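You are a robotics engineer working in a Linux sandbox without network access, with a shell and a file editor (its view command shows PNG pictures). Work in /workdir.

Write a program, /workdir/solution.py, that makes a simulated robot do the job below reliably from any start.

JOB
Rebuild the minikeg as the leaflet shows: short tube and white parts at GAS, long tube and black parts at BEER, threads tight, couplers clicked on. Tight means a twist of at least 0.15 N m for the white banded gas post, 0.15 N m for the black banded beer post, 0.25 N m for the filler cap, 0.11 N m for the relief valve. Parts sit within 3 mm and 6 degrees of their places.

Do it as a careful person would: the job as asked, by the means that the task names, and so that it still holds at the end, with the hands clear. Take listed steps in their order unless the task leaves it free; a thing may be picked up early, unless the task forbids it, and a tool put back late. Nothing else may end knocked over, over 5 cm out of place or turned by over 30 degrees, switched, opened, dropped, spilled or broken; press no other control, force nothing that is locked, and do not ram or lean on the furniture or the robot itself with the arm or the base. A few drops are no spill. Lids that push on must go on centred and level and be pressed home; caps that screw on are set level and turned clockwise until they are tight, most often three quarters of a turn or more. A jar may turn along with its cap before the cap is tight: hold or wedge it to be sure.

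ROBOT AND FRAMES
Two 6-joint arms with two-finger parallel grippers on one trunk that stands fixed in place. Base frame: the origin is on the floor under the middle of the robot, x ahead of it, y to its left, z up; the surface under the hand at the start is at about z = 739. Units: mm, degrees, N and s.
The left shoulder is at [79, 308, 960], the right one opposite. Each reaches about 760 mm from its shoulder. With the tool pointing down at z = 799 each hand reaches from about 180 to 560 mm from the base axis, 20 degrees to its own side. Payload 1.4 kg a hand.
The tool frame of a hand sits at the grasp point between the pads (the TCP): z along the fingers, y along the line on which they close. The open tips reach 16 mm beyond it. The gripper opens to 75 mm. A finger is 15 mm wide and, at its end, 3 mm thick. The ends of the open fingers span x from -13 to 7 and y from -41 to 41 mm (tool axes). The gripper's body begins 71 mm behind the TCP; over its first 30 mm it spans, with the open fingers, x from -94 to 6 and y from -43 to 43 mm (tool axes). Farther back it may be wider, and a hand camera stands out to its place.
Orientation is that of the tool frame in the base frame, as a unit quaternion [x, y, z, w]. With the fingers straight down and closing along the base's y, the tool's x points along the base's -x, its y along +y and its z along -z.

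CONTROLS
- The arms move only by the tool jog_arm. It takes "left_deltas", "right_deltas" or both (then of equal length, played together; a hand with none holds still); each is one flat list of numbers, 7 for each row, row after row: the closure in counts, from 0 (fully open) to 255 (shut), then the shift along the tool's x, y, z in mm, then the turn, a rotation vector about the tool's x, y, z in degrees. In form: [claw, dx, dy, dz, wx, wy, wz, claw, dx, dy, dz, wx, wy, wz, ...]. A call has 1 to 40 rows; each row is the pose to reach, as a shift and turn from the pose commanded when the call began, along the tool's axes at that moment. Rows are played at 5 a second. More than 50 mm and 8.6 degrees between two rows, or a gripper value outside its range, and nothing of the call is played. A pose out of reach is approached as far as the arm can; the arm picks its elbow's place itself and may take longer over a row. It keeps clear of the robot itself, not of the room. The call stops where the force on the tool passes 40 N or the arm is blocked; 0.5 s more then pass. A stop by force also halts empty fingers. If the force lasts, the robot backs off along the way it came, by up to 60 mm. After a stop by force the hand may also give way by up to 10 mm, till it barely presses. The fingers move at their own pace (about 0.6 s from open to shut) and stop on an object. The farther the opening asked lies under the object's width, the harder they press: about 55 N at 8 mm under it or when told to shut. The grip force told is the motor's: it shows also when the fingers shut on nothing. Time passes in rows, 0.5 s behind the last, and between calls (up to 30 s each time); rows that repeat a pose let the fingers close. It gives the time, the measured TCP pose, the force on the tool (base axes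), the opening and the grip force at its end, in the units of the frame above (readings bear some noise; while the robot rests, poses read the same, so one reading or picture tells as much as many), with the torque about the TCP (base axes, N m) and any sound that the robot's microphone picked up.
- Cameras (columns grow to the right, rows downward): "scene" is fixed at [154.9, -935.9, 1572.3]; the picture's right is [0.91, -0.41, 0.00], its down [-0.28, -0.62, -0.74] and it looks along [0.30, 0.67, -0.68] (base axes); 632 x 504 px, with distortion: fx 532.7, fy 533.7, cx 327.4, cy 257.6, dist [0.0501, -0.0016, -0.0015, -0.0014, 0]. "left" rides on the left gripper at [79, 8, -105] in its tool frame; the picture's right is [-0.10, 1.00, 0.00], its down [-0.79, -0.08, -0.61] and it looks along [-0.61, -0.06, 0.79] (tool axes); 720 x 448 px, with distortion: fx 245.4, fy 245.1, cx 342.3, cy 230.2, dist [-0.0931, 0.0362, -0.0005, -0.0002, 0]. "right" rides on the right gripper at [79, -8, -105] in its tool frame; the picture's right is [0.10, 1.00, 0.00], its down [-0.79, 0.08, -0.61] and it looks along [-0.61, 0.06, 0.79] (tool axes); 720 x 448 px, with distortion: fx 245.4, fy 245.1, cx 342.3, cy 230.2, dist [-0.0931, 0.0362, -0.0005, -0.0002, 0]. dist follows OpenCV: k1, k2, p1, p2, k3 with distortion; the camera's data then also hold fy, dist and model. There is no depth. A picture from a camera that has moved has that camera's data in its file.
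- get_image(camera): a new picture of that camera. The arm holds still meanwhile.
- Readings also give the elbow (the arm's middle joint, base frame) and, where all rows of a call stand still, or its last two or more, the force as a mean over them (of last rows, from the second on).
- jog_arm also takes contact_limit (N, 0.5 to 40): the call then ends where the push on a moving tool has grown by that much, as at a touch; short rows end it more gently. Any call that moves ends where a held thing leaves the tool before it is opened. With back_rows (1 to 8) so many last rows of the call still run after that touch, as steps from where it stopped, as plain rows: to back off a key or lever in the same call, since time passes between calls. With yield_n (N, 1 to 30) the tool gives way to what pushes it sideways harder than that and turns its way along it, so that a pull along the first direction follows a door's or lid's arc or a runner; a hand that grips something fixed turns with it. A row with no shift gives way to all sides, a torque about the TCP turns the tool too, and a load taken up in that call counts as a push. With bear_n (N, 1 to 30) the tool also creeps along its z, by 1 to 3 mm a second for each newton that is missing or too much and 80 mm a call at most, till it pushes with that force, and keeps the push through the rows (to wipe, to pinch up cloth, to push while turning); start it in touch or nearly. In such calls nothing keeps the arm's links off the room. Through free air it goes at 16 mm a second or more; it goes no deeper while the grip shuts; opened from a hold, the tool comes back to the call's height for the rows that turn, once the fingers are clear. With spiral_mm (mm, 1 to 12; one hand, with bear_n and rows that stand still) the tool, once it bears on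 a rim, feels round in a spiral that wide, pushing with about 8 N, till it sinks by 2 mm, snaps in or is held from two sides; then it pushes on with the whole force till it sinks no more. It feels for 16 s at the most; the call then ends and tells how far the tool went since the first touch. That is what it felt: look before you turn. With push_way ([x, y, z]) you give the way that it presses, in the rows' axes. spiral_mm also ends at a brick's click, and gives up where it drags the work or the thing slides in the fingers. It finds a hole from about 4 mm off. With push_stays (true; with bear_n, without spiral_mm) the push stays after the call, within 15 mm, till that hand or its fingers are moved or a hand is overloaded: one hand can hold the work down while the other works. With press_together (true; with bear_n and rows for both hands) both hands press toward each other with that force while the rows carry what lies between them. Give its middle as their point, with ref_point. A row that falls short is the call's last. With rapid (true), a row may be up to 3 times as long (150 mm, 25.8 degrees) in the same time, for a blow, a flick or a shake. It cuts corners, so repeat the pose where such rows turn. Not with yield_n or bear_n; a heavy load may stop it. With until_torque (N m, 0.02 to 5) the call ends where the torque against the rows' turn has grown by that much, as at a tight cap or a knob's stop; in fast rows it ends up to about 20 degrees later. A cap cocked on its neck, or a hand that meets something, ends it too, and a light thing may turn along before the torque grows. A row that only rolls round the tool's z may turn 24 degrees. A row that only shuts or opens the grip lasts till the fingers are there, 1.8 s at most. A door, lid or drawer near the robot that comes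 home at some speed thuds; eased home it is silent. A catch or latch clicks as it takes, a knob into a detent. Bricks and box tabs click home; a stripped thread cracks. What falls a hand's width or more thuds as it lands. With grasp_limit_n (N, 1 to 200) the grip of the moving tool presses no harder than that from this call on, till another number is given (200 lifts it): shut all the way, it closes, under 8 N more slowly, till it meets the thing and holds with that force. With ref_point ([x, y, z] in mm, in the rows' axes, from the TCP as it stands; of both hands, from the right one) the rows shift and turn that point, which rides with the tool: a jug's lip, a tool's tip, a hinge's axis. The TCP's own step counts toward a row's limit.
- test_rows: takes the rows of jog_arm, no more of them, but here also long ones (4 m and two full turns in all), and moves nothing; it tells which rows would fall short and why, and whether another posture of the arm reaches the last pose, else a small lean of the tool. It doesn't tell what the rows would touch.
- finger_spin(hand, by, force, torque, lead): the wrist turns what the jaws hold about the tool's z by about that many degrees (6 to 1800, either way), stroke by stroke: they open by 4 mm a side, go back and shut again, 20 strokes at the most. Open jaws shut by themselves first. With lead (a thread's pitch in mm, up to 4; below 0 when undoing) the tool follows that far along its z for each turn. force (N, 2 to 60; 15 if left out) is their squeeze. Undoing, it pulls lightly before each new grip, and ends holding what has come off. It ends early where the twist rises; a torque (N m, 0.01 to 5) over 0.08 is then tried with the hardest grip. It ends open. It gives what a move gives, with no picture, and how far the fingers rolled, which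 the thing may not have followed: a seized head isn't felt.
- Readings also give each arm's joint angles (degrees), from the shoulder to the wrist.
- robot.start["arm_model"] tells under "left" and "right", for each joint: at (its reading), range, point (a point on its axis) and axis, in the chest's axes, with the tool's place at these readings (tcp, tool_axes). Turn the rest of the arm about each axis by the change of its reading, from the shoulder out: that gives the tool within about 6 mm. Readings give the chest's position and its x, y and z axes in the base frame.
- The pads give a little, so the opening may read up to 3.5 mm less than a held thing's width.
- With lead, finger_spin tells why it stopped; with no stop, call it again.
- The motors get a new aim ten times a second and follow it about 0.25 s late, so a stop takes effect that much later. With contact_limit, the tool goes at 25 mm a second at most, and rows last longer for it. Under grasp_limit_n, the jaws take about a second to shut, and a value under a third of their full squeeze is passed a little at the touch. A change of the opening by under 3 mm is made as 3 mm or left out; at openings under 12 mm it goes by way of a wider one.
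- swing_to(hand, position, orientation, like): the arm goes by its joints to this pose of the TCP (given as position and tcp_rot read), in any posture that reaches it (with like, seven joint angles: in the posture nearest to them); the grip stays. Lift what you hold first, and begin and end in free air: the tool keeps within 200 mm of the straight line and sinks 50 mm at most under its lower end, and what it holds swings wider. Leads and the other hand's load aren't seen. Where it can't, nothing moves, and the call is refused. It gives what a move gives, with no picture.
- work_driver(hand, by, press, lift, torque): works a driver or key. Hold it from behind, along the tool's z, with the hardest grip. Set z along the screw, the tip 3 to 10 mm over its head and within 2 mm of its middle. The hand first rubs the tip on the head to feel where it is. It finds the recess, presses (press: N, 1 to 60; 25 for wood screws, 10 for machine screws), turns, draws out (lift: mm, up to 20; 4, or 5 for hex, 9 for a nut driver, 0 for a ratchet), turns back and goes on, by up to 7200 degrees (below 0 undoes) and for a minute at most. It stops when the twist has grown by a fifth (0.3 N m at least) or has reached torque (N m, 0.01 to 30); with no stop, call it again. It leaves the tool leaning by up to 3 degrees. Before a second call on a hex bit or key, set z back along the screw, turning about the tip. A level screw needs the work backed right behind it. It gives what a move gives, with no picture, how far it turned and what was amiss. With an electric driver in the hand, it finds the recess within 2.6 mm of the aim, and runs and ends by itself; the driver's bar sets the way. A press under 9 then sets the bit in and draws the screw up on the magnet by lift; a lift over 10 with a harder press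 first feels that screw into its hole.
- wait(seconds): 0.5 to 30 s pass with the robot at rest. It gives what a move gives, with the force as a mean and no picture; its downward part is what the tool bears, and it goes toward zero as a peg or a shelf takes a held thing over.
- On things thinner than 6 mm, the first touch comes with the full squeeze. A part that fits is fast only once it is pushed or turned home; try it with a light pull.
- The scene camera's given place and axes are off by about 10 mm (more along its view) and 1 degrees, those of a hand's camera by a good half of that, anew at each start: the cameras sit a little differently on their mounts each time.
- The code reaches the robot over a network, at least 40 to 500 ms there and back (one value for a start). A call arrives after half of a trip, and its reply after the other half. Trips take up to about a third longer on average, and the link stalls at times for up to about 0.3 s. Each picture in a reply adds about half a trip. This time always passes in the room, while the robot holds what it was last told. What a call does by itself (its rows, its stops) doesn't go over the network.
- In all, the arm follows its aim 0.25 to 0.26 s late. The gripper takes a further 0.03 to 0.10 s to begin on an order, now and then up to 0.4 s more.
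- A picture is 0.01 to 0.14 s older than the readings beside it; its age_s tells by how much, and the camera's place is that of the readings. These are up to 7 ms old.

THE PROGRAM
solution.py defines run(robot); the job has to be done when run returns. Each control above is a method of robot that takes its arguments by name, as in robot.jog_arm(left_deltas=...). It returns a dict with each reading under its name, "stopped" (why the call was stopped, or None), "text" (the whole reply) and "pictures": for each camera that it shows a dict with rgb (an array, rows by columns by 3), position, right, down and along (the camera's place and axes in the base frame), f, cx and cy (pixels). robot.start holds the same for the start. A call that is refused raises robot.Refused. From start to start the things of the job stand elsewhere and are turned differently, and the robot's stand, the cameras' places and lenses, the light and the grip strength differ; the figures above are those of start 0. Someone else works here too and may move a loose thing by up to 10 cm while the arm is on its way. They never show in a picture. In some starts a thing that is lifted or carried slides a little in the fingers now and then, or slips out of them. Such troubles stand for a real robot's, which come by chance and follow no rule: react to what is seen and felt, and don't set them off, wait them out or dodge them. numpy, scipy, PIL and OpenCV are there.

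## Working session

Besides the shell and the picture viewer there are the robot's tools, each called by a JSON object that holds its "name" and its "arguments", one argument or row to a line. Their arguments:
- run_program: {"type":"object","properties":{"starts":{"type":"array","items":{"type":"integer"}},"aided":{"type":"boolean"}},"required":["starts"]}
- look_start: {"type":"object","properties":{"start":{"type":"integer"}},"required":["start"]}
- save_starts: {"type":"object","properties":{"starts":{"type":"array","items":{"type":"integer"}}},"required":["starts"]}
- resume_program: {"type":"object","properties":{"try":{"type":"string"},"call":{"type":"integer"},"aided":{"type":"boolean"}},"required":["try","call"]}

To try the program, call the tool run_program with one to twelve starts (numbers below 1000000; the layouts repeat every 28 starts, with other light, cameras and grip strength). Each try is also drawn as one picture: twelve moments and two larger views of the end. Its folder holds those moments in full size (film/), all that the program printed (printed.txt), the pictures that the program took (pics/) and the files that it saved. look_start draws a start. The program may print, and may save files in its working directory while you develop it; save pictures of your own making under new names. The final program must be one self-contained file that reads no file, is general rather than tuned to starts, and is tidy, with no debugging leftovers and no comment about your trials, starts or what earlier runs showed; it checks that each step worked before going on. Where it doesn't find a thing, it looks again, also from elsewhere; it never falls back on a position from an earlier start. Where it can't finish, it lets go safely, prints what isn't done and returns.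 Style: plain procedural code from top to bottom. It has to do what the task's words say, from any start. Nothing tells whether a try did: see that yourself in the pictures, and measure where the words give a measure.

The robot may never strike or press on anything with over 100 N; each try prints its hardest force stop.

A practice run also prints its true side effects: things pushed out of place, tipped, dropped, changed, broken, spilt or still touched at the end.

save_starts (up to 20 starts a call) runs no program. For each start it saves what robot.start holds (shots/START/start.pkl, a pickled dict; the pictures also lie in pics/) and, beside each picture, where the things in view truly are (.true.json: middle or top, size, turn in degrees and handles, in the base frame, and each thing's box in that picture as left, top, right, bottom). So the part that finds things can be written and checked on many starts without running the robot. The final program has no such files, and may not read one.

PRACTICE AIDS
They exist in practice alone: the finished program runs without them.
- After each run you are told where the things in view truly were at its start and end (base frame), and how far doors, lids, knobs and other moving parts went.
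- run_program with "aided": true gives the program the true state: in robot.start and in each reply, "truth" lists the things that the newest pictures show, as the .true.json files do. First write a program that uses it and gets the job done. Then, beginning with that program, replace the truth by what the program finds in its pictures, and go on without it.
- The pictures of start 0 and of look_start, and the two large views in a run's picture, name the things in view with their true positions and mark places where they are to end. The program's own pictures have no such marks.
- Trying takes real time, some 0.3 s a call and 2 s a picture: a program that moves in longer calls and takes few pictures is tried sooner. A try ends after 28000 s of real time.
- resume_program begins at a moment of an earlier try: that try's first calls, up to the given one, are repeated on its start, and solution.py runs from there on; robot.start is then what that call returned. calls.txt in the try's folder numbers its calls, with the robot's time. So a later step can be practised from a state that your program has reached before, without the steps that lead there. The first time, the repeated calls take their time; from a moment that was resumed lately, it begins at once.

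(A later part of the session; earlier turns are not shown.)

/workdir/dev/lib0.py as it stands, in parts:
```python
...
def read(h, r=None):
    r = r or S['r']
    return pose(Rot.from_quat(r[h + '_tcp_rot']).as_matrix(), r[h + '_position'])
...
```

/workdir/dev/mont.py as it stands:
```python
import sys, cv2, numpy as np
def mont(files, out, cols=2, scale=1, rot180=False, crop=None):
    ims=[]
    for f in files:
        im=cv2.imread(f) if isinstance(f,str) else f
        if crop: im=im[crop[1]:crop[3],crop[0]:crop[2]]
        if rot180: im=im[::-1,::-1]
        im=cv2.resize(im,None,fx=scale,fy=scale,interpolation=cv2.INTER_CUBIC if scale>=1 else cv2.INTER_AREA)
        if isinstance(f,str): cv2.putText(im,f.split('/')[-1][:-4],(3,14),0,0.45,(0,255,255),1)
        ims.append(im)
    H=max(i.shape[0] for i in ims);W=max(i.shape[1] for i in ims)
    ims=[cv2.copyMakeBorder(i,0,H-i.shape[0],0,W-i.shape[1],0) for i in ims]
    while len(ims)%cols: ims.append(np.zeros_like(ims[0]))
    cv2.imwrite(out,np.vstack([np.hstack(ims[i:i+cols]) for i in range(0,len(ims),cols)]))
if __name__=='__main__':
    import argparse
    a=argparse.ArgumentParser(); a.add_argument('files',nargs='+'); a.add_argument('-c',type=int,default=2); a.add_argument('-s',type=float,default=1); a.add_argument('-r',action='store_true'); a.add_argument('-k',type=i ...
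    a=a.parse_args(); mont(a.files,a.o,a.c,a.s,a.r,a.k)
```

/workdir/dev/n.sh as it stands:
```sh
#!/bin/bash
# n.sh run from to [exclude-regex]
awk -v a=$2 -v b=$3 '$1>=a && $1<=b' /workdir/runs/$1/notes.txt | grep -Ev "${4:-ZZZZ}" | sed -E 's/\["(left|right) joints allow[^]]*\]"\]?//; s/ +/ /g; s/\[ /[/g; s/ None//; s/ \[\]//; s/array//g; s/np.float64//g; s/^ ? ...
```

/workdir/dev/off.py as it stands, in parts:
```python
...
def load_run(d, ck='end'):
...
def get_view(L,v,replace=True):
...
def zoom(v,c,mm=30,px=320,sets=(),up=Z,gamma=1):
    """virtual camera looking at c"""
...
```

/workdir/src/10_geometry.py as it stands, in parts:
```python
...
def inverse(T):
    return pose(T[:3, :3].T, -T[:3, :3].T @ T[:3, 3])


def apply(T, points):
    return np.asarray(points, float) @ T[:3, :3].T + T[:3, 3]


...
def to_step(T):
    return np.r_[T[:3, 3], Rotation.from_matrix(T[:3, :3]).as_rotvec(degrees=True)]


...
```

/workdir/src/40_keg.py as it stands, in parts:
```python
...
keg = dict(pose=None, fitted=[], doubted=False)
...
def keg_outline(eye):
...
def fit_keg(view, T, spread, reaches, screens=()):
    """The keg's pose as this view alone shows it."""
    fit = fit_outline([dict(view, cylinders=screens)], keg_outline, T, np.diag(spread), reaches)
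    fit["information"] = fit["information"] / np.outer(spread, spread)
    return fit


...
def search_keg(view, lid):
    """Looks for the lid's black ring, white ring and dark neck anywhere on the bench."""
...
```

{"name": "run_program", "arguments": {
  "starts": [19,23,24,25,26,27,5,8],
  "aided": true
}}

```text
start 19: the program ran to its end; ended at 2454 s after 1017 calls; force stops 0; side effects: none; picture: runs/040_start19/film.png
truly, at the start (base frame, mm): minikeg middle [245.0, -102.0, 807.0], turned 20.0 degrees; short gas tube middle [398.0, 132.0, 757.0], turned 129.0 degrees; long beer tube middle [517.0, 177.0, 802.0], turned -117.0 degrees; poppet valve middle [278.0, 256.0, 745.0], turned 174.0 degrees; sealing ring middle [396.0, -286.0, 735.0], turned 32.0 degrees; white banded gas post middle [401.0, -80.0, 744.0], turned 146.0 degrees; gas coupler middle [433.0, -374.0, 745.0], turned -142.0 degrees; black banded beer post middle [446.0, -18.0, 744.0], turned 0.0 degrees; beer coupler middle [336.0, -461.0, 745.0], turned 83.0 degrees; filler cap middle [256.0, -272.0, 745.0], turned 6.0 degrees; relief valve middle [447.0, -157.0, 742.0], turned 10.0 degrees; parts block middle [333.0, 117.0, 740.0], turned -90.0 degrees; tube rack middle [502.0, 148.0, 749.0], turned -117.0 degrees; leaflet middle [599.0, -514.0, 864.0], turned -86.0 degrees
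truly, at the end (base frame, mm): minikeg middle [245.0, -100.0, 807.0], turned 19.0 degrees; sealing ring middle [233.0, -66.0, 865.0], turned -86.0 degrees; white banded gas post middle [209.0, -142.0, 882.0], turned -78.0 degrees; gas coupler middle [209.0, -142.0, 916.0], turned -66.0 degrees; black banded beer post middle [300.0, -110.0, 883.0], turned -141.0 degrees; beer coupler middle [300.0, -110.0, 916.0], turned -66.0 degrees; filler cap middle [233.0, -66.0, 883.0], turned 19.0 degrees; relief valve middle [233.0, -66.0, 905.0], turned -128.0 degrees; parts block middle [333.0, 117.0, 740.0], turned -90.0 degrees
Setback: the beer poppet isn't where it was
Setback: the beer poppet isn't where it was
Setback: the ring isn't where it was
Setback: the left arm finds no place to look from
Setback: the valve doesn't go into its place
Setback: the part doesn't lie as it seemed to
The keg is rebuilt.
cpu 593 real 3589 calls 1017 MB 399

start 23: the program ran to its end; ended at 62 s after 52 calls; force stops 0; side effects: none; picture: runs/040_start23/film.png
truly, at the start (base frame, mm): minikeg middle [486.0, -141.0, 817.0], turned 6.0 degrees; short gas tube middle [537.0, 16.0, 767.0], turned 4.0 degrees; poppet valve middle [322.0, 33.0, 754.0], turned -23.0 degrees; long beer tube middle [642.0, 149.0, 812.0], turned -114.0 degrees; poppet valve middle [310.0, 153.0, 754.0], turned 175.0 degrees; sealing ring middle [404.0, -329.0, 745.0], turned -2.0 degrees; white banded gas post middle [661.0, -119.0, 753.0], turned 59.0 degrees; gas coupler middle [623.0, -291.0, 754.0], turned -57.0 degrees; black banded beer post middle [302.0, -123.0, 753.0], turned 140.0 degrees; beer coupler middle [476.0, -406.0, 754.0], turned 130.0 degrees; filler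 cap middle [322.0, -495.0, 755.0], turned 90.0 degrees; relief valve middle [548.0, -291.0, 751.0], turned 40.0 degrees; parts block middle [483.0, 79.0, 750.0], turned -93.0 degrees; tube rack middle [629.0, 120.0, 759.0], turned -114.0 degrees
truly, at the end (base frame, mm): minikeg middle [486.0, -141.0, 817.0], turned 6.0 degrees; short gas tube middle [537.0, 16.0, 767.0], turned 4.0 degrees; long beer tube middle [642.0, 149.0, 812.0], turned -114.0 degrees; sealing ring middle [404.0, -329.0, 745.0], turned -2.0 degrees; white banded gas post middle [661.0, -119.0, 753.0], turned 59.0 degrees; gas coupler middle [623.0, -291.0, 754.0], turned -57.0 degrees; beer coupler middle [476.0, -406.0, 754.0], turned 130.0 degrees; filler cap middle [322.0, -495.0, 755.0], turned 90.0 degrees; relief valve middle [548.0, -291.0, 751.0], turned 40.0 degrees
Giving up: the left camera doesn't make out the keg
Not done: short tube, long tube, gas poppet, beer poppet, gas post, beer post, ring, cap, valve, gas coupler, beer coupler
cpu 6 real 55 calls 52 MB 139

start 24: the program ran to its end; ended at 3057 s after 1427 calls; force stops 0; side effects: none; picture: runs/040_start24/film.png
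truly, at the start (base frame, mm): minikeg middle [380.0, 20.0, 817.0], turned 49.0 degrees; short gas tube middle [292.0, 205.0, 767.0], turned -67.0 degrees; poppet valve middle [526.0, 46.0, 754.0], turned 27.0 degrees; long beer tube middle [510.0, 283.0, 812.0], turned -119.0 degrees; poppet valve middle [389.0, 338.0, 754.0], turned 46.0 degrees; sealing ring middle [426.0, -279.0, 745.0], turned 116.0 degrees; white banded gas post middle [471.0, 432.0, 753.0], turned 95.0 degrees; gas coupler middle [473.0, -140.0, 754.0], turned 39.0 degrees; black banded beer post middle [627.0, 28.0, 753.0], turned -73.0 degrees; beer coupler middle [530.0, -282.0, 754.0], turned -17.0 degrees; filler cap middle [294.0, -212.0, 755.0], turned -98.0 degrees; relief valve middle [225.0, 312.0, 751.0], turned 62.0 degrees; parts block middle [392.0, 236.0, 750.0], turned -86.0 degrees; tube rack middle [494.0, 255.0, 759.0], turned -119.0 degrees
truly, at the end (base frame, mm): minikeg middle [380.0, 21.0, 817.0], turned 49.0 degrees; poppet valve middle [433.0, 39.0, 893.0], turned 72.0 degrees; long beer tube middle [432.0, 39.0, 822.0], turned -145.0 degrees; sealing ring middle [426.0, -279.0, 745.0], turned 116.0 degrees; white banded gas post middle [471.0, 432.0, 753.0], turned 95.0 degrees; gas coupler middle [473.0, -140.0, 754.0], turned 39.0 degrees; black banded beer post middle [369.0, -34.0, 891.0], turned 78.0 degrees; beer coupler middle [530.0, -282.0, 754.0], turned -17.0 degrees; filler cap middle [294.0, -212.0, 755.0], turned -98.0 degrees; relief valve middle [225.0, 312.0, 751.0], turned 62.0 degrees; parts block middle [392.0, 236.0, 750.0], turned -86.0 degrees; tube rack middle [494.0, 255.0, 759.0], turned -119.0 degrees
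Setback: the gas post doesn't get tight
Setback: the gas post doesn't get tight
Setback: the gas post doesn't get tight
Giving up: the gas post doesn't get tight
Not done: gas post, beer post, ring, cap, valve, gas coupler, beer coupler
cpu 261 real 5575 calls 1427 MB 508

start 25: the program ran to its end; ended at 1394 s after 664 calls; force stops 0; side effects: none; picture: runs/040_start25/film.png
truly, at the start (base frame, mm): minikeg middle [411.0, -130.0, 812.0], turned 46.0 degrees; short gas tube middle [517.0, 27.0, 762.0], turned 130.0 degrees; poppet valve middle [354.0, 33.0, 750.0], turned -44.0 degrees; long beer tube middle [529.0, 188.0, 807.0], turned -90.0 degrees; poppet valve middle [605.0, -10.0, 750.0], turned 151.0 degrees; sealing ring middle [510.0, -412.0, 740.0], turned 180.0 degrees; white banded gas post middle [228.0, 45.0, 749.0], turned -96.0 degrees; gas coupler middle [472.0, -337.0, 750.0], turned -26.0 degrees; black banded beer post middle [263.0, 248.0, 749.0], turned -82.0 degrees; beer coupler middle [538.0, -560.0, 750.0], turned 177.0 degrees; filler cap middle [416.0, -460.0, 750.0], turned 103.0 degrees; relief valve middle [249.0, -29.0, 746.0], turned -132.0 degrees; parts block middle [400.0, 131.0, 745.0], turned -90.0 degrees; tube rack middle [530.0, 156.0, 754.0], turned -90.0 degrees
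truly, at the end (base frame, mm): minikeg middle [411.0, -129.0, 812.0], turned 45.0 degrees; sealing ring middle [385.0, -104.0, 870.0], turned -138.0 degrees; white banded gas post middle [397.0, -183.0, 887.0], turned 82.0 degrees; gas coupler middle [397.0, -183.0, 921.0], turned -84.0 degrees; black banded beer post middle [465.0, -115.0, 887.0], turned 62.0 degrees; beer coupler middle [465.0, -115.0, 921.0], turned -83.0 degrees; filler cap middle [385.0, -104.0, 888.0], turned 80.0 degrees; relief valve middle [385.0, -104.0, 909.0], turned -127.0 degrees; parts block middle [400.0, 131.0, 745.0], turned -90.0 degrees
The keg is rebuilt.
cpu 207 real 2108 calls 664 MB 405

start 26: the program ran to its end; ended at 1350 s after 735 calls; force stops 0; side effects: none; picture: runs/040_start26/film.png
truly, at the start (base frame, mm): minikeg middle [395.0, -100.0, 816.0], turned -85.0 degrees; short gas tube middle [513.0, 285.0, 766.0], turned 48.0 degrees; poppet valve middle [517.0, 54.0, 754.0], turned 68.0 degrees; long beer tube middle [558.0, 225.0, 811.0], turned -89.0 degrees; poppet valve middle [500.0, 175.0, 754.0], turned 30.0 degrees; sealing ring middle [653.0, -56.0, 744.0], turned 103.0 degrees; white banded gas post middle [606.0, 75.0, 753.0], turned 90.0 degrees; gas coupler middle [453.0, -297.0, 754.0], turned 147.0 degrees; black banded beer post middle [338.0, 73.0, 753.0], turned 24.0 degrees; beer coupler middle [567.0, -436.0, 754.0], turned -10.0 degrees; filler cap middle [555.0, -94.0, 754.0], turned 48.0 degrees; relief valve middle [310.0, 233.0, 751.0], turned -34.0 degrees; parts block middle [459.0, 189.0, 749.0], turned -93.0 degrees; tube rack middle [558.0, 193.0, 758.0], turned -89.0 degrees
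truly, at the end (base frame, mm): minikeg middle [394.0, -99.0, 816.0], turned -85.0 degrees; sealing ring middle [430.0, -96.0, 874.0], turned 82.0 degrees; white banded gas post middle [363.0, -54.0, 892.0], turned 82.0 degrees; gas coupler middle [363.0, -54.0, 925.0], turned 154.0 degrees; black banded beer post middle [370.0, -149.0, 891.0], turned 32.0 degrees; beer coupler middle [370.0, -149.0, 925.0], turned -77.0 degrees; filler cap middle [430.0, -96.0, 892.0], turned -13.0 degrees; relief valve middle [430.0, -96.0, 914.0], turned 178.0 degrees; parts block middle [459.0, 189.0, 749.0], turned -93.0 degrees
Setback: out of reach for the left arm
The keg is rebuilt.
cpu 269 real 2258 calls 735 MB 375

start 27: the program ran to its end; ended at 1700 s after 890 calls; force stops 0; side effects: none; picture: runs/040_start27/film.png
truly, at the start (base frame, mm): minikeg middle [449.0, -28.0, 812.0], turned -92.0 degrees; short gas tube middle [503.0, 109.0, 762.0], turned -36.0 degrees; poppet valve middle [383.0, 107.0, 750.0], turned -75.0 degrees; long beer tube middle [597.0, 315.0, 807.0], turned -103.0 degrees; sealing ring middle [359.0, -167.0, 740.0], turned 176.0 degrees; white banded gas post middle [285.0, -5.0, 749.0], turned -59.0 degrees; gas coupler middle [609.0, -208.0, 750.0], turned -31.0 degrees; black banded beer post middle [673.0, 211.0, 749.0], turned -9.0 degrees; beer coupler middle [462.0, -251.0, 750.0], turned -128.0 degrees; filler cap middle [577.0, -393.0, 750.0], turned 169.0 degrees; relief valve middle [368.0, 175.0, 746.0], turned 172.0 degrees; parts block middle [493.0, 212.0, 745.0], turned -96.0 degrees; tube rack middle [590.0, 283.0, 754.0], turned -103.0 degrees
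truly, at the end (base frame, mm): minikeg middle [449.0, -27.0, 812.0], turned -92.0 degrees; sealing ring middle [485.0, -30.0, 870.0], turned 134.0 degrees; white banded gas post middle [423.0, 22.0, 887.0], turned 144.0 degrees; gas coupler middle [423.0, 22.0, 921.0], turned 141.0 degrees; black banded beer post middle [420.0, -74.0, 887.0], turned 9.0 degrees; beer coupler middle [420.0, -74.0, 921.0], turned 145.0 degrees; filler cap middle [485.0, -29.0, 888.0], turned -144.0 degrees; relief valve middle [485.0, -29.0, 909.0], turned -8.0 degrees
Setback: the gas post isn't where it was
The keg is rebuilt.
cpu 384 real 2629 calls 890 MB 405

start 5: the program ran to its end; ended at 1616 s after 867 calls; force stops 0; side effects: none; picture: runs/040_start5/film.png
truly, at the start (base frame, mm): minikeg middle [380.0, 2.0, 823.0], turned 90.0 degrees; short gas tube middle [454.0, 134.0, 773.0], turned 111.0 degrees; poppet valve middle [263.0, 358.0, 761.0], turned -27.0 degrees; long beer tube middle [476.0, 338.0, 818.0], turned -81.0 degrees; poppet valve middle [503.0, 182.0, 761.0], turned -93.0 degrees; sealing ring middle [398.0, -270.0, 751.0], turned 54.0 degrees; white banded gas post middle [558.0, 210.0, 760.0], turned -2.0 degrees; gas coupler middle [445.0, -184.0, 761.0], turned -5.0 degrees; black banded beer post middle [294.0, 132.0, 760.0], turned 149.0 degrees; beer coupler middle [593.0, -337.0, 761.0], turned 33.0 degrees; filler cap middle [571.0, -37.0, 761.0], turned -42.0 degrees; relief valve middle [580.0, 38.0, 758.0], turned -159.0 degrees; parts block middle [392.0, 265.0, 756.0], turned -85.0 degrees; tube rack middle [482.0, 307.0, 765.0], turned -81.0 degrees
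truly, at the end (base frame, mm): minikeg middle [380.0, 3.0, 823.0], turned 90.0 degrees; sealing ring middle [345.0, 3.0, 881.0], turned 12.0 degrees; white banded gas post middle [408.0, -46.0, 898.0], turned -121.0 degrees; gas coupler middle [408.0, -46.0, 932.0], turned -90.0 degrees; black banded beer post middle [408.0, 50.0, 898.0], turned 66.0 degrees; beer coupler middle [408.0, 50.0, 932.0], turned 163.0 degrees; filler cap middle [344.0, 3.0, 899.0], turned -59.0 degrees; relief valve middle [344.0, 3.0, 921.0], turned -16.0 degrees; parts block middle [392.0, 265.0, 756.0], turned -85.0 degrees; tube rack middle [482.0, 307.0, 765.0], turned -81.0 degrees
Setback: the gas post slipped out
Setback: stopped on the way: stopped in row 7 (right hand): the held thing left the tool; the commanded pose is now the measured one
The keg is rebuilt.
cpu 340 real 2429 calls 867 MB 376

start 8: the program ran to its end; ended at 1523 s after 770 calls; force stops 0; side effects: none; picture: runs/040_start8/film.png
truly, at the start (base frame, mm): minikeg middle [388.0, -68.0, 814.0], turned -90.0 degrees; short gas tube middle [504.0, 126.0, 764.0], turned -141.0 degrees; poppet valve middle [411.0, 168.0, 752.0], turned -67.0 degrees; long beer tube middle [468.0, 285.0, 809.0], turned -85.0 degrees; poppet valve middle [463.0, 63.0, 752.0], turned 142.0 degrees; sealing ring middle [222.0, -229.0, 742.0], turned 130.0 degrees; white banded gas post middle [200.0, 62.0, 751.0], turned -29.0 degrees; gas coupler middle [478.0, -232.0, 752.0], turned -24.0 degrees; black banded beer post middle [320.0, 346.0, 751.0], turned 81.0 degrees; beer coupler middle [331.0, -453.0, 752.0], turned -55.0 degrees; filler cap middle [327.0, -301.0, 752.0], turned -42.0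 degrees; relief valve middle [518.0, 62.0, 748.0], turned 154.0 degrees; parts block middle [365.0, 223.0, 747.0], turned -95.0 degrees; tube rack middle [471.0, 253.0, 756.0], turned -85.0 degrees; leaflet middle [622.0, -394.0, 871.0], turned -96.0 degrees
truly, at the end (base frame, mm): minikeg middle [388.0, -68.0, 814.0], turned -90.0 degrees; sealing ring middle [425.0, -68.0, 872.0], turned -4.0 degrees; white banded gas post middle [361.0, -20.0, 889.0], turned -39.0 degrees; gas coupler middle [361.0, -20.0, 923.0], turned 85.0 degrees; black banded beer post middle [360.0, -116.0, 889.0], turned 158.0 degrees; beer coupler middle [360.0, -116.0, 923.0], turned -73.0 degrees; filler cap middle [424.0, -68.0, 890.0], turned -57.0 degrees; relief valve middle [424.0, -68.0, 911.0], turned -19.0 degrees; parts block middle [365.0, 223.0, 747.0], turned -95.0 degrees; tube rack middle [471.0, 253.0, 756.0], turned -85.0 degrees
The keg is rebuilt.
cpu 305 real 2408 calls 770 MB 392
```

```bash
cd /workdir; cat src/40_keg.py; cat runs/040_start23/notes.txt; dev/n.sh 040_start24 0 330 'anchor|TRUTH|turned|test' | grep -E 'survey|MAP|post|box|room'
```

```text
# ---------------------------------------------------------------- the keg, and calibration against it

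# The keg's frame lies in the middle of its lid.
GAS, BEER, NECK = np.array([-48.0, -28, 0]), np.array([48.0, -28, 0]), np.array([0, 36.0, 0])
KEG_RADIUS, LID_HEIGHT, STUB_HEIGHT, NECK_HEIGHT = 85.0, 129.0, 15.0, 23.0
# Each fitted part is listed with its kind, its place and the height of its lower end.
keg = dict(pose=None, fitted=[], doubted=False)
sightings = []


def fitted_at(place):
    return [(kind, height) for kind, spot, height in keg["fitted"] if np.array_equal(spot, place)]


def keg_cylinders(T):
    """Upright cylinders that fill the keg and what is fitted to it: pose, radius, lower and upper end."""
    cylinders = []
    for place, radius, top in ((GAS, 8.6, STUB_HEIGHT), (BEER, 8.6, STUB_HEIGHT), (NECK, 22.0, NECK_HEIGHT)):
        steps = [(r, height + z) for kind, height in fitted_at(place) for z, r, _ in PROFILES[kind]]
        reached = 0
        for radius, top in sorted(steps + [(radius, top - 2.5)], reverse=True):
            if top > reached + 3:
                cylinders.append((T @ shift(place), radius, 0, top))
                reached = top
    return cylinders + [(T, KEG_RADIUS, -LID_HEIGHT, -1)]


def keg_outline(eye):
    rows = [circle(KEG_RADIUS, Z * 1.6, 0, 4)]
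    for port, contrast in ((GAS, -1), (BEER, 1)):
        rows += [circle(19, port, contrast), circle(13.5, port, -contrast)]
        if not fitted_at(port):
            rows.append(circle(4.1, port + Z * 12.8, 1))
    rows.append(circle(17.7, NECK + Z * 22, 1))
    for kind, place, height in keg["fitted"]:
        if kind == "cap" or "post" in kind:
            rows.append(moved_rows(shift(place + Z * height), part_outline(kind)(eye - place - Z * height)[::2]))
    rows = np.vstack(rows)
    for T, radius, low, high in keg_cylinders(np.eye(4)):
        rows = rows[~behind_cylinder(rows[:, :3] - T[:3, 3], eye - T[:3, 3], radius - 0.4, low, high - 0.2)]
    return rows


def fit_keg(view, T, spread, reaches, screens=()):
    """The keg's pose as this view alone shows it."""
    fit = fit_outline([dict(view, cylinders=screens)], keg_outline, T, np.diag(spread), reaches)
    fit["information"] = fit["information"] / np.outer(spread, spread)
    return fit


def top_view(view, image, xs, ys, z):
    """The image laid onto a level plane, and where the view shows that plane."""
    grid = np.stack(np.broadcast_arrays(xs[:, None], ys[None], z), -1)
    uv = pixels(view, grid)
    return sample(image, uv), in_frame(view, uv)


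def ring_mean(image, inner, outer):
    r = np.hypot(*np.mgrid[-int(outer):int(outer) + 1, -int(outer):int(outer) + 1])
    kernel = ((r >= inner) & (r <= outer)).astype(np.float32)
    return cv2.filter2D(image, -1, kernel / kernel.sum())


def search_keg(view, lid):
    """Looks for the lid's black ring, white ring and dark neck anywhere on the bench."""
    cell = 2.0
    xs, ys = np.arange(100, 720, cell), np.arange(-450, 400, cell)
    grey = np.log(view["rgb"].mean(2) + 15)
    flat, shown = top_view(view, grey, xs, ys, lid)
    high, _ = top_view(view, grey, xs, ys, lid + 22)
    ring, around = ring_mean(flat, 7, 9.2), ring_mean(flat, 10.5, 13)
    rough = np.sqrt(np.maximum(ring_mean(flat ** 2, 10.5, 13) - around ** 2 + ring_mean(flat ** 2, 7, 9.2) - ring ** 2, 0))
    contrast = (ring - around) / (rough + 0.05)
    hole = ring_mean(high, 11, 16) - ring_mean(high, 0, 7)
    maps = [cv2.dilate(np.clip(m, 0, 1.5) * shown, np.ones((7, 7))) for m in (contrast, -contrast, hole)]
    guesses = []
    for yaw in range(0, 360, 6):
        total = sum(np.roll(m, -np.rint(rz(yaw) @ port / cell)[:2].astype(int), (0, 1)) for m, port in zip(maps, (GAS, BEER, NECK)))
        total = cv2.blur(total, (5, 5))
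        i, j = np.unravel_index(total.argmax(), total.shape)
        guesses.append((total[i, j], yaw, xs[i], ys[j]))
    fits = [fit_keg(view, pose(rz(yaw), (x, y, lid)), [20, 20, 20, 5, 5, 5], (14, 7, 3)) for _, yaw, x, y in sorted(guesses)[-3:]]
    return max(fits, key=lambda fit: fit["match"] * min(fit["points"], 200))


def keg_seen(fit):
    return fit["match"] > 0.55 and fit["points"] > 110


def note_keg(view, fit):
    """Keeps the keg's pose in the camera as a measurement, loosened by the play in the joints."""
    spread = np.linalg.inv(fit["information"] + 1e-4 * np.eye(6)) + np.diag(np.array([0.5, 0.5, 0.5, 0.12, 0.12, 0.12]) ** 2)
    sightings.append(dict(hand=view["name"], q=view["q"][view["name"]], seen=inverse(view["camera"]) @ fit["pose"],
                          weight=np.linalg.cholesky(np.linalg.inv(spread)).T))


def note_fingers(view):
    """Measures the camera's place on its mount by the fingers' outline."""
    hand = view["name"]
    nominal, spread = CAMERA_MOUNT[hand], ERROR_SPREAD[3]
    rows = finger_outline(hand, view["gap"][hand])
    rows = np.c_[apply(inverse(nominal), rows[:, :3]), rows[:, 3:6] @ nominal[:3, :3], rows[:, 6]]
    alone = dict(view, camera=np.eye(4), hulls=[], cylinders=[])
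    fits = [fit_outline([alone], lambda eye: rows, np.eye(4), np.diag(spread), (30, 10, 4, 2)) for _ in range(3)]
    fit = max(fits, key=lambda fit: fit["match"])
    if fit["match"] > 0.5:
        information = fit["information"] / np.outer(spread, spread) / 4
        sightings.append(dict(hand=hand, q=None, seen=fit["pose"], weight=np.linalg.cholesky(information + 1e-6 * np.eye(6)).T))


def calibrate():
    """Finds both arms' errors and the keg's place from all sightings so far."""
    def miss(sighting, values):
        hand, error, place = sighting["hand"], values[:24].reshape(4, 6), values[24:]
        if sighting["q"] is None:
            expected = inverse(from_step(error[3]))
        else:
            expected = inverse(tool_at(hand, sighting["q"], error) @ mount(hand, error)) @ pose(rz(place[3]), place[:3])
        return sighting["weight"] @ to_step(inverse(sighting["seen"]) @ expected)

    x = np.r_[errors["left"].ravel(), errors["right"].ravel(), keg["pose"][:3, 3], heading(keg["pose"][:3, 0])]
    prior = np.r_[np.tile(ERROR_SPREAD.ravel(), 2), np.full(4, 1e3)] ** -2.0
    for turn in range(5):
        H, slope = np.diag(prior), prior * (x - np.r_[np.tile(ERROR_MEAN.ravel(), 2), x[48:]])
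        for sighting in sightings:
            used = np.r_[24 * HANDS.index(sighting["hand"]) + np.arange(24), 48:52]
            r = miss(sighting, x[used])
            if "J" not in sighting or norm(x[used] - sighting["at"]) > 3:
                sighting["at"] = x[used]
                sighting["J"] = np.array([miss(sighting, x[used] + d) - r for d in 1e-3 * np.eye(28)]).T * 1e3
            trust = 1 / (1 + r @ r / 20) if turn else 1.0
            H[np.ix_(used, used)] += trust * sighting["J"].T @ sighting["J"]
            slope[used] += trust * sighting["J"].T @ r
        x = x - np.linalg.solve(H, slope)
    errors["left"], errors["right"] = x[:48].reshape(2, 4, 6)
    keg["pose"] = pose(rz(x[51]), x[48:51])

  47   55.3 GIVE UP Traceback (most recent call last):
  File "solution.py", line 2263, in run
    survey(remaining, look_round(robot))
                      ~~~~~~~~~~^^^^^^^
  File "solution.py", line 1128, in look_round
    views = calibrate_hand("right") + calibrate_hand("left")
                                      ~~~~~~~~~~~~~~^^^^^^^^
  File "solution.py", line 1053, in calibrate_hand
    raise Trouble("the %s camera doesn't make out the keg" % hand)
<run_path>.Trouble: the left camera doesn't make out the keg

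  52   62.2 CHECKPOINT end
68 room 3.00 175.00 600.00
68 box [150. 210. 1.] 0.39
68 box [25. 70. 9.] 0.58
68 box [30. 60. 18.] 0.66
68 survey 31 ['beer post'] [[474. 218. 817.]
86 box [150. 210. 1.] 0.39
86 box [25. 70. 9.] 0.59
86 box [30. 60. 18.] 0.66
86 survey 39 ['beer post'] [[474. 218. 817.]
142 box [150. 210. 1.] 0.63
142 box [25. 70. 9.] 0.57
142 box [30. 60. 18.] 0.68
142 survey 65 ['beer post'] [[474. 218. 817.]
142 CHECKPOINT survey
142 MAP ring 1 cap 2 beer co 2 valve 2 gas cou 3 gas pos 430 short t 1 long tu 3 gas pop 2 beer po 2
273 PLAN gas post (None, np.int64(0), inf) ('right', ([-28., 13., 2., -1., 1., -2.]), (5.6))
277 pick fit gas post 32.52 [1.07 2.85 -3.64 0. -0.7 -0.48]
280 pick fit gas post 43.76 [-0.36 2.07 -0.81 -0. 0.13 0.02]
290 PLAN gas post ('right', ([-48, 0]), (5.6)) ('right', ([-48, 0]), (5.6))
293 pick fit gas post 69.62 [1.76 -3.54 -3.93 0. 10.55 -7.63]
296 pick fit gas post 55.11 [-3.03 -0.65 -0.35 0. -0.55 0.81]
305 versus gas post end [-48.89 -28.93 52.44] tilt 1/90 err [-419.18 -230.15 190.93]
311 versus gas post end [-48.05 -27.24 16.85] tilt 0/90 err [-418.84 -228.96 155.35]
318 versus gas post end [-47.46 -27.26 13.2 ] tilt 1/90 err [-418.5 -228.97 151.7 ]
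323 inspect gas post 81/-0.2 -10/5.9
323 versus gas post end [-48.42 -27.56 -0.23] tilt 1/90 err [-418.72 -229.25 138.27]
323 CHECKPOINT in gas post
```

```bash
cd /workdir && cat src/30_edges.py; ls runs/040_start23/pics | grep png | tr '\n' ' '
```

```text
# ---------------------------------------------------------------- fitting outlines to pictures

def project(lens, camera, points):
    """Pixels of points; those behind the camera land far outside the picture."""
    local = (points - camera[:3, 3]) @ camera[:3, :3]
    depth = np.maximum(local[..., 2], 0.01)
    x, y = local[..., 0] / depth, local[..., 1] / depth
    k1, k2, p1, p2 = lens["dist"][:4]
    r = np.minimum(x * x + y * y, 6)
    scale = 1 + k1 * r + k2 * r * r + 2 * p1 * np.clip(y, -3, 3) + 2 * p2 * np.clip(x, -3, 3)
    return np.stack([lens["cx"] + lens["f"] * (x * scale + p2 * r), lens["cy"] + lens["fy"] * (y * scale + p1 * r)], -1)


def pixels(view, points):
    return project(view["lens"], view["camera"], np.asarray(points, float))


def rays(view, uv):
    lens = view["lens"]
    K = np.array([[lens["f"], 0, lens["cx"]], [0, lens["fy"], lens["cy"]], [0, 0, 1]])
    flat = cv2.undistortPointsIter(np.asarray(uv, float).reshape(-1, 1, 2), K, lens["dist"], None, None, (3, 20, 1e-4))
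    return unit(np.c_[flat[:, 0], np.ones(len(flat))] @ view["camera"][:3, :3].T)


def in_frame(view, uv, border=4):
    height, width = view["rgb"].shape[:2]
    return (uv.min(-1) > border) & (uv[..., 0] < width - 1 - border) & (uv[..., 1] < height - 1 - border)


def sample(image, uv, how=cv2.INTER_LINEAR):
    return cv2.remap(np.asarray(image, np.float32), np.clip(uv, -9, 3000).astype(np.float32), None, how, borderMode=cv2.BORDER_REPLICATE)


def behind_cylinder(points, eye, radius, low, high):
    """Which points an upright cylinder round the origin hides from the eye."""
    way = eye - points
    rise = np.where(np.abs(way[:, 2]) < 1e-6, 1e-6, way[:, 2])
    a, b = (low - points[:, 2]) / rise, (high - points[:, 2]) / rise
    first, last = np.maximum(np.minimum(a, b), 0), np.minimum(np.maximum(a, b), 1)
    nearest = -(points[:, :2] * way[:, :2]).sum(1) / ((way[:, :2] ** 2).sum(1) + 1e-9)
    nearest = np.clip(nearest, first, last)
    return (last > first) & (norm(points[:, :2] + nearest[:, None] * way[:, :2]) < radius)


def behind_hull(points, eye, planes, margin):
    """Which points a convex body, grown by the margin, hides from the eye."""
    outside = points @ planes[:, :3].T + planes[:, 3] - margin
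    rate = (eye - points) @ planes[:, :3].T + 1e-9
    crossing = -outside / rate
    return np.where(rate < 0, crossing, 0).max(1, initial=0) < np.where(rate > 0, crossing, 1).min(1, initial=1)


def visible(view, points):
    """Which points the view shows, given the hands and the round bodies that stand in the way."""
    eye = view["camera"][:3, 3]
    seen = in_frame(view, pixels(view, points))
    for T, planes, margin in view["hulls"]:
        back = inverse(T)
        seen &= ~behind_hull(apply(back, points), apply(back, eye), planes, margin)
    for T, radius, low, high in view["cylinders"]:
        back = inverse(T)
        seen &= ~behind_cylinder(apply(back, points), apply(back, eye), radius, low, high)
    return seen


def circle(radius, centre=(0, 0, 0), contrast=0, spacing=2.5):
    """Outline rows: point, tangent, contrast (1: darker inside, -1: lighter inside, 0: either)."""
    c, s = cos_sin(np.linspace(0, 360, max(8, int(2 * np.pi * radius / spacing)), endpoint=False))
    return np.c_[np.c_[c, s, 0 * c] * radius + centre, -s, c, 0 * c, np.full(len(c), contrast)]


def line(a, b, contrast=0, spacing=2.5):
    a, b = np.asarray(a, float), np.asarray(b, float)
    n = max(1, int(round(norm(b - a) / spacing)))
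    return np.c_[a + np.outer((np.arange(n) + 0.5) / n, b - a), np.tile(np.r_[unit(b - a), contrast], (n, 1))]


def moved_rows(T, rows):
    return np.c_[apply(T, rows[:, :3]), rows[:, 3:6] @ T[:3, :3].T, rows[:, 6]]


def find_edges(view, outline, T, moves, offsets):
    """For each visible outline point: how the moves shift it across the outline, and the edges met on that line."""
    rows = outline(apply(inverse(T), view["camera"][:3, 3]))
    rows = rows[visible(view, apply(T, rows[:, :3]))]
    if not len(rows):
        return np.zeros((0, len(moves))), np.zeros((0, len(offsets)))
    uv = pixels(view, apply(T, rows[:, :3]))
    along = pixels(view, apply(T, rows[:, :3] + 0.05 * rows[:, 3:6])) - uv
    across = unit(np.c_[-along[:, 1], along[:, 0]])
    shifts = [((pixels(view, apply(T @ from_step(move * 0.01), rows[:, :3])) - uv) * across).sum(1) * 100 for move in moves]
    stride = int(round(1 / (offsets[1] - offsets[0])))
    span = np.linspace(offsets[0] - 0.5, offsets[-1] + 0.5, len(offsets) + stride)
    strip = sample(view["rgb"], uv[:, None] + across[:, None] * span[None, :, None], cv2.INTER_CUBIC)
    change = strip[:, stride:] - strip[:, :-stride]
    grey = change.mean(2)
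    either = np.hypot(grey, 1.3 * norm(change - grey[..., None]))
    strength = np.where(rows[:, 6:] == 0, either, np.maximum(grey * rows[:, 6:], 0))
    peaks = np.zeros_like(strength)
    middle = strength[:, 1:-1]
    peaks[:, 1:-1] = middle * ((middle > strength[:, :-2]) & (middle >= strength[:, 2:]))
    return np.array(shifts).T, peaks ** 2 / (peaks ** 2 + (2 + 0.04 * min(view["brightness"], np.median(strip))) ** 2)


def fit_outline(views, outline, T, moves, reaches, tries=1500):
    """Moves the pose T till its outline lies on edges in the views.

    Each row of moves is one standard deviation of a freedom, in the axes of T; reaches are search widths in pixels.
    Gives the pose, the share of the outline that found an edge, the number of points seen, and the information matrix.
    """
    moves = np.asarray(moves, float)
    x = np.zeros(len(moves))
    for reach in reaches:
        offsets = np.arange(-reach, reach + 0.01, 0.25 if reach <= 4 else 0.5)
        found = [find_edges(view, outline, T @ from_step(x @ moves), moves, offsets) for view in views]
        J, edges = np.vstack([f[0] for f in found]), np.vstack([f[1] for f in found])
        if len(J) < 8:
            return dict(pose=T, match=0.0, points=len(J), information=np.zeros((len(x), len(x))), moved=x)
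        index = np.arange(len(J))
        pairs = (J[:, :, None] * J[:, None, :]).reshape(len(J), -1)

        def columns(steps):
            return np.clip(np.rint((steps @ J.T + reach) / (offsets[1] - offsets[0])), 0, len(offsets) - 1).astype(int)

        def merit(steps):
            return np.log(density + 0.25)[index, columns(steps)].sum(1) - ((steps + x) ** 2).sum(1)

        spread = np.linalg.inv(np.eye(len(x)) + J.T @ J / len(J) * len(x) * 4 / reach ** 2)
        steps = RANDOM.normal(size=(tries if reach > 2 else 1, len(x))) @ np.linalg.cholesky(spread).T
        steps[0] = 0
        for width in (max(reach / 6, 0.8), max(reach / 12, 0.55)):
            kernel = np.exp(-0.5 * ((offsets[:, None] - offsets) / width) ** 2)
            density = edges @ kernel
            target = (edges * offsets) @ kernel / (density + 1e-9)
            steps = steps[np.argsort(-merit(steps))[:24]]
            for _ in range(6):
                at = columns(steps)
                weight = (density / (density + 0.25))[index, at] / (2 * width ** 2)
                H = (weight @ pairs).reshape(-1, len(x), len(x))
                steps = np.linalg.solve(H + np.eye(len(x)), ((weight * target[index, at]) @ J - x)[..., None])[..., 0]
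        best = np.argmax(merit(steps))
        x = x + steps[best]
    match = np.minimum(density[index, columns(steps[best])], 1).mean()
    return dict(pose=T @ from_step(x @ moves), match=match, points=len(J), information=H[best], moved=x)

000_left.png 000_right.png 000_scene.png 001_left.png 002_right.png 003_scene.png 006_right.png 009_right.png 011_right.png 013_right.png 016_right.png 018_right.png 021_right.png 025_left.png 027_left.png 030_left.png 032_left.png 035_left.png 037_left.png 039_left.png 042_left.png 044_left.png 046_left.png 049_left.png 051_left.png 053_left.png 056_left.png 
```

```bash
cd /workdir && cat > dev/q4.py <<'E'
exec(open('/workdir/dev/off.py').read())
L=load_run('040_start23'); ims=[]
print(errors, keg['pose'][:3,3])
for v in L['views'][3:]:
    v=get_view(L,v,False)
    fit = fit_keg(v, keg["pose"], [15, 15, 15, 4, 4, 4], (20, 8, 3, 2))
    f2=fit_keg(v, search_keg(v, keg["pose"][2, 3])["pose"], [15, 15, 15, 4, 4, 4], (3, 2))
    print(v['n'],v['name'],v['brightness'],'%.2f %d  %.2f %d'%(fit['match'],fit['points'],f2['match'],f2['points']),to_step(inverse(keg['pose'])@fit['pose']))
    P=apply(fit['pose'],keg_outline(apply(inverse(fit['pose']),v['camera'][:3,3]))[:,:3])
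    ims.append(zoom(v,keg['pose'][:3,3],100,320,[P[::2]]))
mont(ims[5:17],'tmp/a.png',4)
E
python3 dev/q4.py
```

```text
{'left': array([[ 0.  ,  0.  ,  0.  ,  2.2 ,  0.  ,  0.  ],
       [ 0.  ,  0.04,  0.1 ,  0.3 ,  0.3 ,  0.  ],
       [ 0.  ,  0.  ,  0.  ,  0.  ,  0.  ,  0.  ],
       [ 6.27,  1.37, 12.95, -0.12,  0.42,  0.45]]), 'right': array([[  0.03,   0.55,  -0.51,   1.91,   1.39,  -0.2 ],
       [  0.  ,   0.04,   0.08,   0.4 ,   0.37,   0.  ],
       [  0.  ,  -0.  ,  -0.  ,   0.17,  -0.85,  -0.  ],
       [  3.28,  -0.21, -11.37,  -0.22,   0.06,  -0.4 ]])} [ 480.35 -144.63  871.63]
6 right 133.0 0.29 325  0.84 324 [ 20.2   -7.31 -22.37   9.61   2.83   5.37]
8 right 127.0 0.84 325  0.83 325 [ 0.45 -0.1  -0.36  0.3   0.16  0.11]
10 right 94.0 0.77 327  0.76 328 [-0.49  1.05  0.53 -0.39  0.02 -0.14]
12 right 90.0 0.86 315  0.85 315 [-0.46  0.29 -0.95 -0.57  0.17 -0.22]
14 right 89.0 0.83 327  0.82 327 [-0.13  0.44 -0.36 -0.14 -0.13 -0.07]
16 right 95.0 0.80 339  0.81 339 [-1.33 -0.74 -0.03 -0.1  -0.08  0.17]
18 right 125.0 0.68 326  0.69 326 [ 0.2  -1.34 -0.46  0.2   0.38  0.08]
21 left 141.0 0.23 325  0.33 299 [  6.85 -13.85  -7.51   3.69   2.3   -4.32]
23 left 127.0 0.26 319  0.33 224 [  4.72  -7.75 -10.45   3.29  -9.72  -4.39]
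25 left 97.0 0.19 301  0.45 296 [-0.53 10.87 12.22  0.02  1.03 -1.2 ]
27 left 147.0 0.29 267  0.35 265 [-13.48   3.42   7.29   5.73   0.17   2.5 ]
29 left 105.0 0.21 338  0.81 333 [ 6.53  2.   -3.97 -0.06  0.08  2.32]
31 left 141.0 0.22 308  0.23 287 [-4.17 -1.03  1.67  2.85 -1.37  3.26]
33 left 124.0 0.21 329  0.26 285 [-2.18 -2.3  -6.28 -1.49 -3.17  1.2 ]
35 left 121.0 0.30 284  0.36 329 [ -6.49  -9.06 -10.55  14.09   0.89  -0.09]
37 left 86.0 0.23 317  0.23 302 [  1.46   0.35 -13.37  -4.33  -2.25  -2.38]
39 left 130.0 0.22 323  0.36 246 [  4.81  -0.46 -10.15  -0.27  -3.27   1.46]
41 left 119.0 0.31 290  0.28 282 [-0.21 -9.99  7.13  0.33  0.35  8.05]
43 left 125.0 0.27 329  0.35 251 [ 0.43 -6.42 -7.88  3.43 -8.28  3.03]
45 left 136.0 0.24 295  0.37 229 [ 4.52  4.07  3.43 -7.82  0.02  0.57]
47 left 120.0 0.19 286  0.34 284 [-5.92  3.02  2.29  0.18 -1.04  5.93]
```

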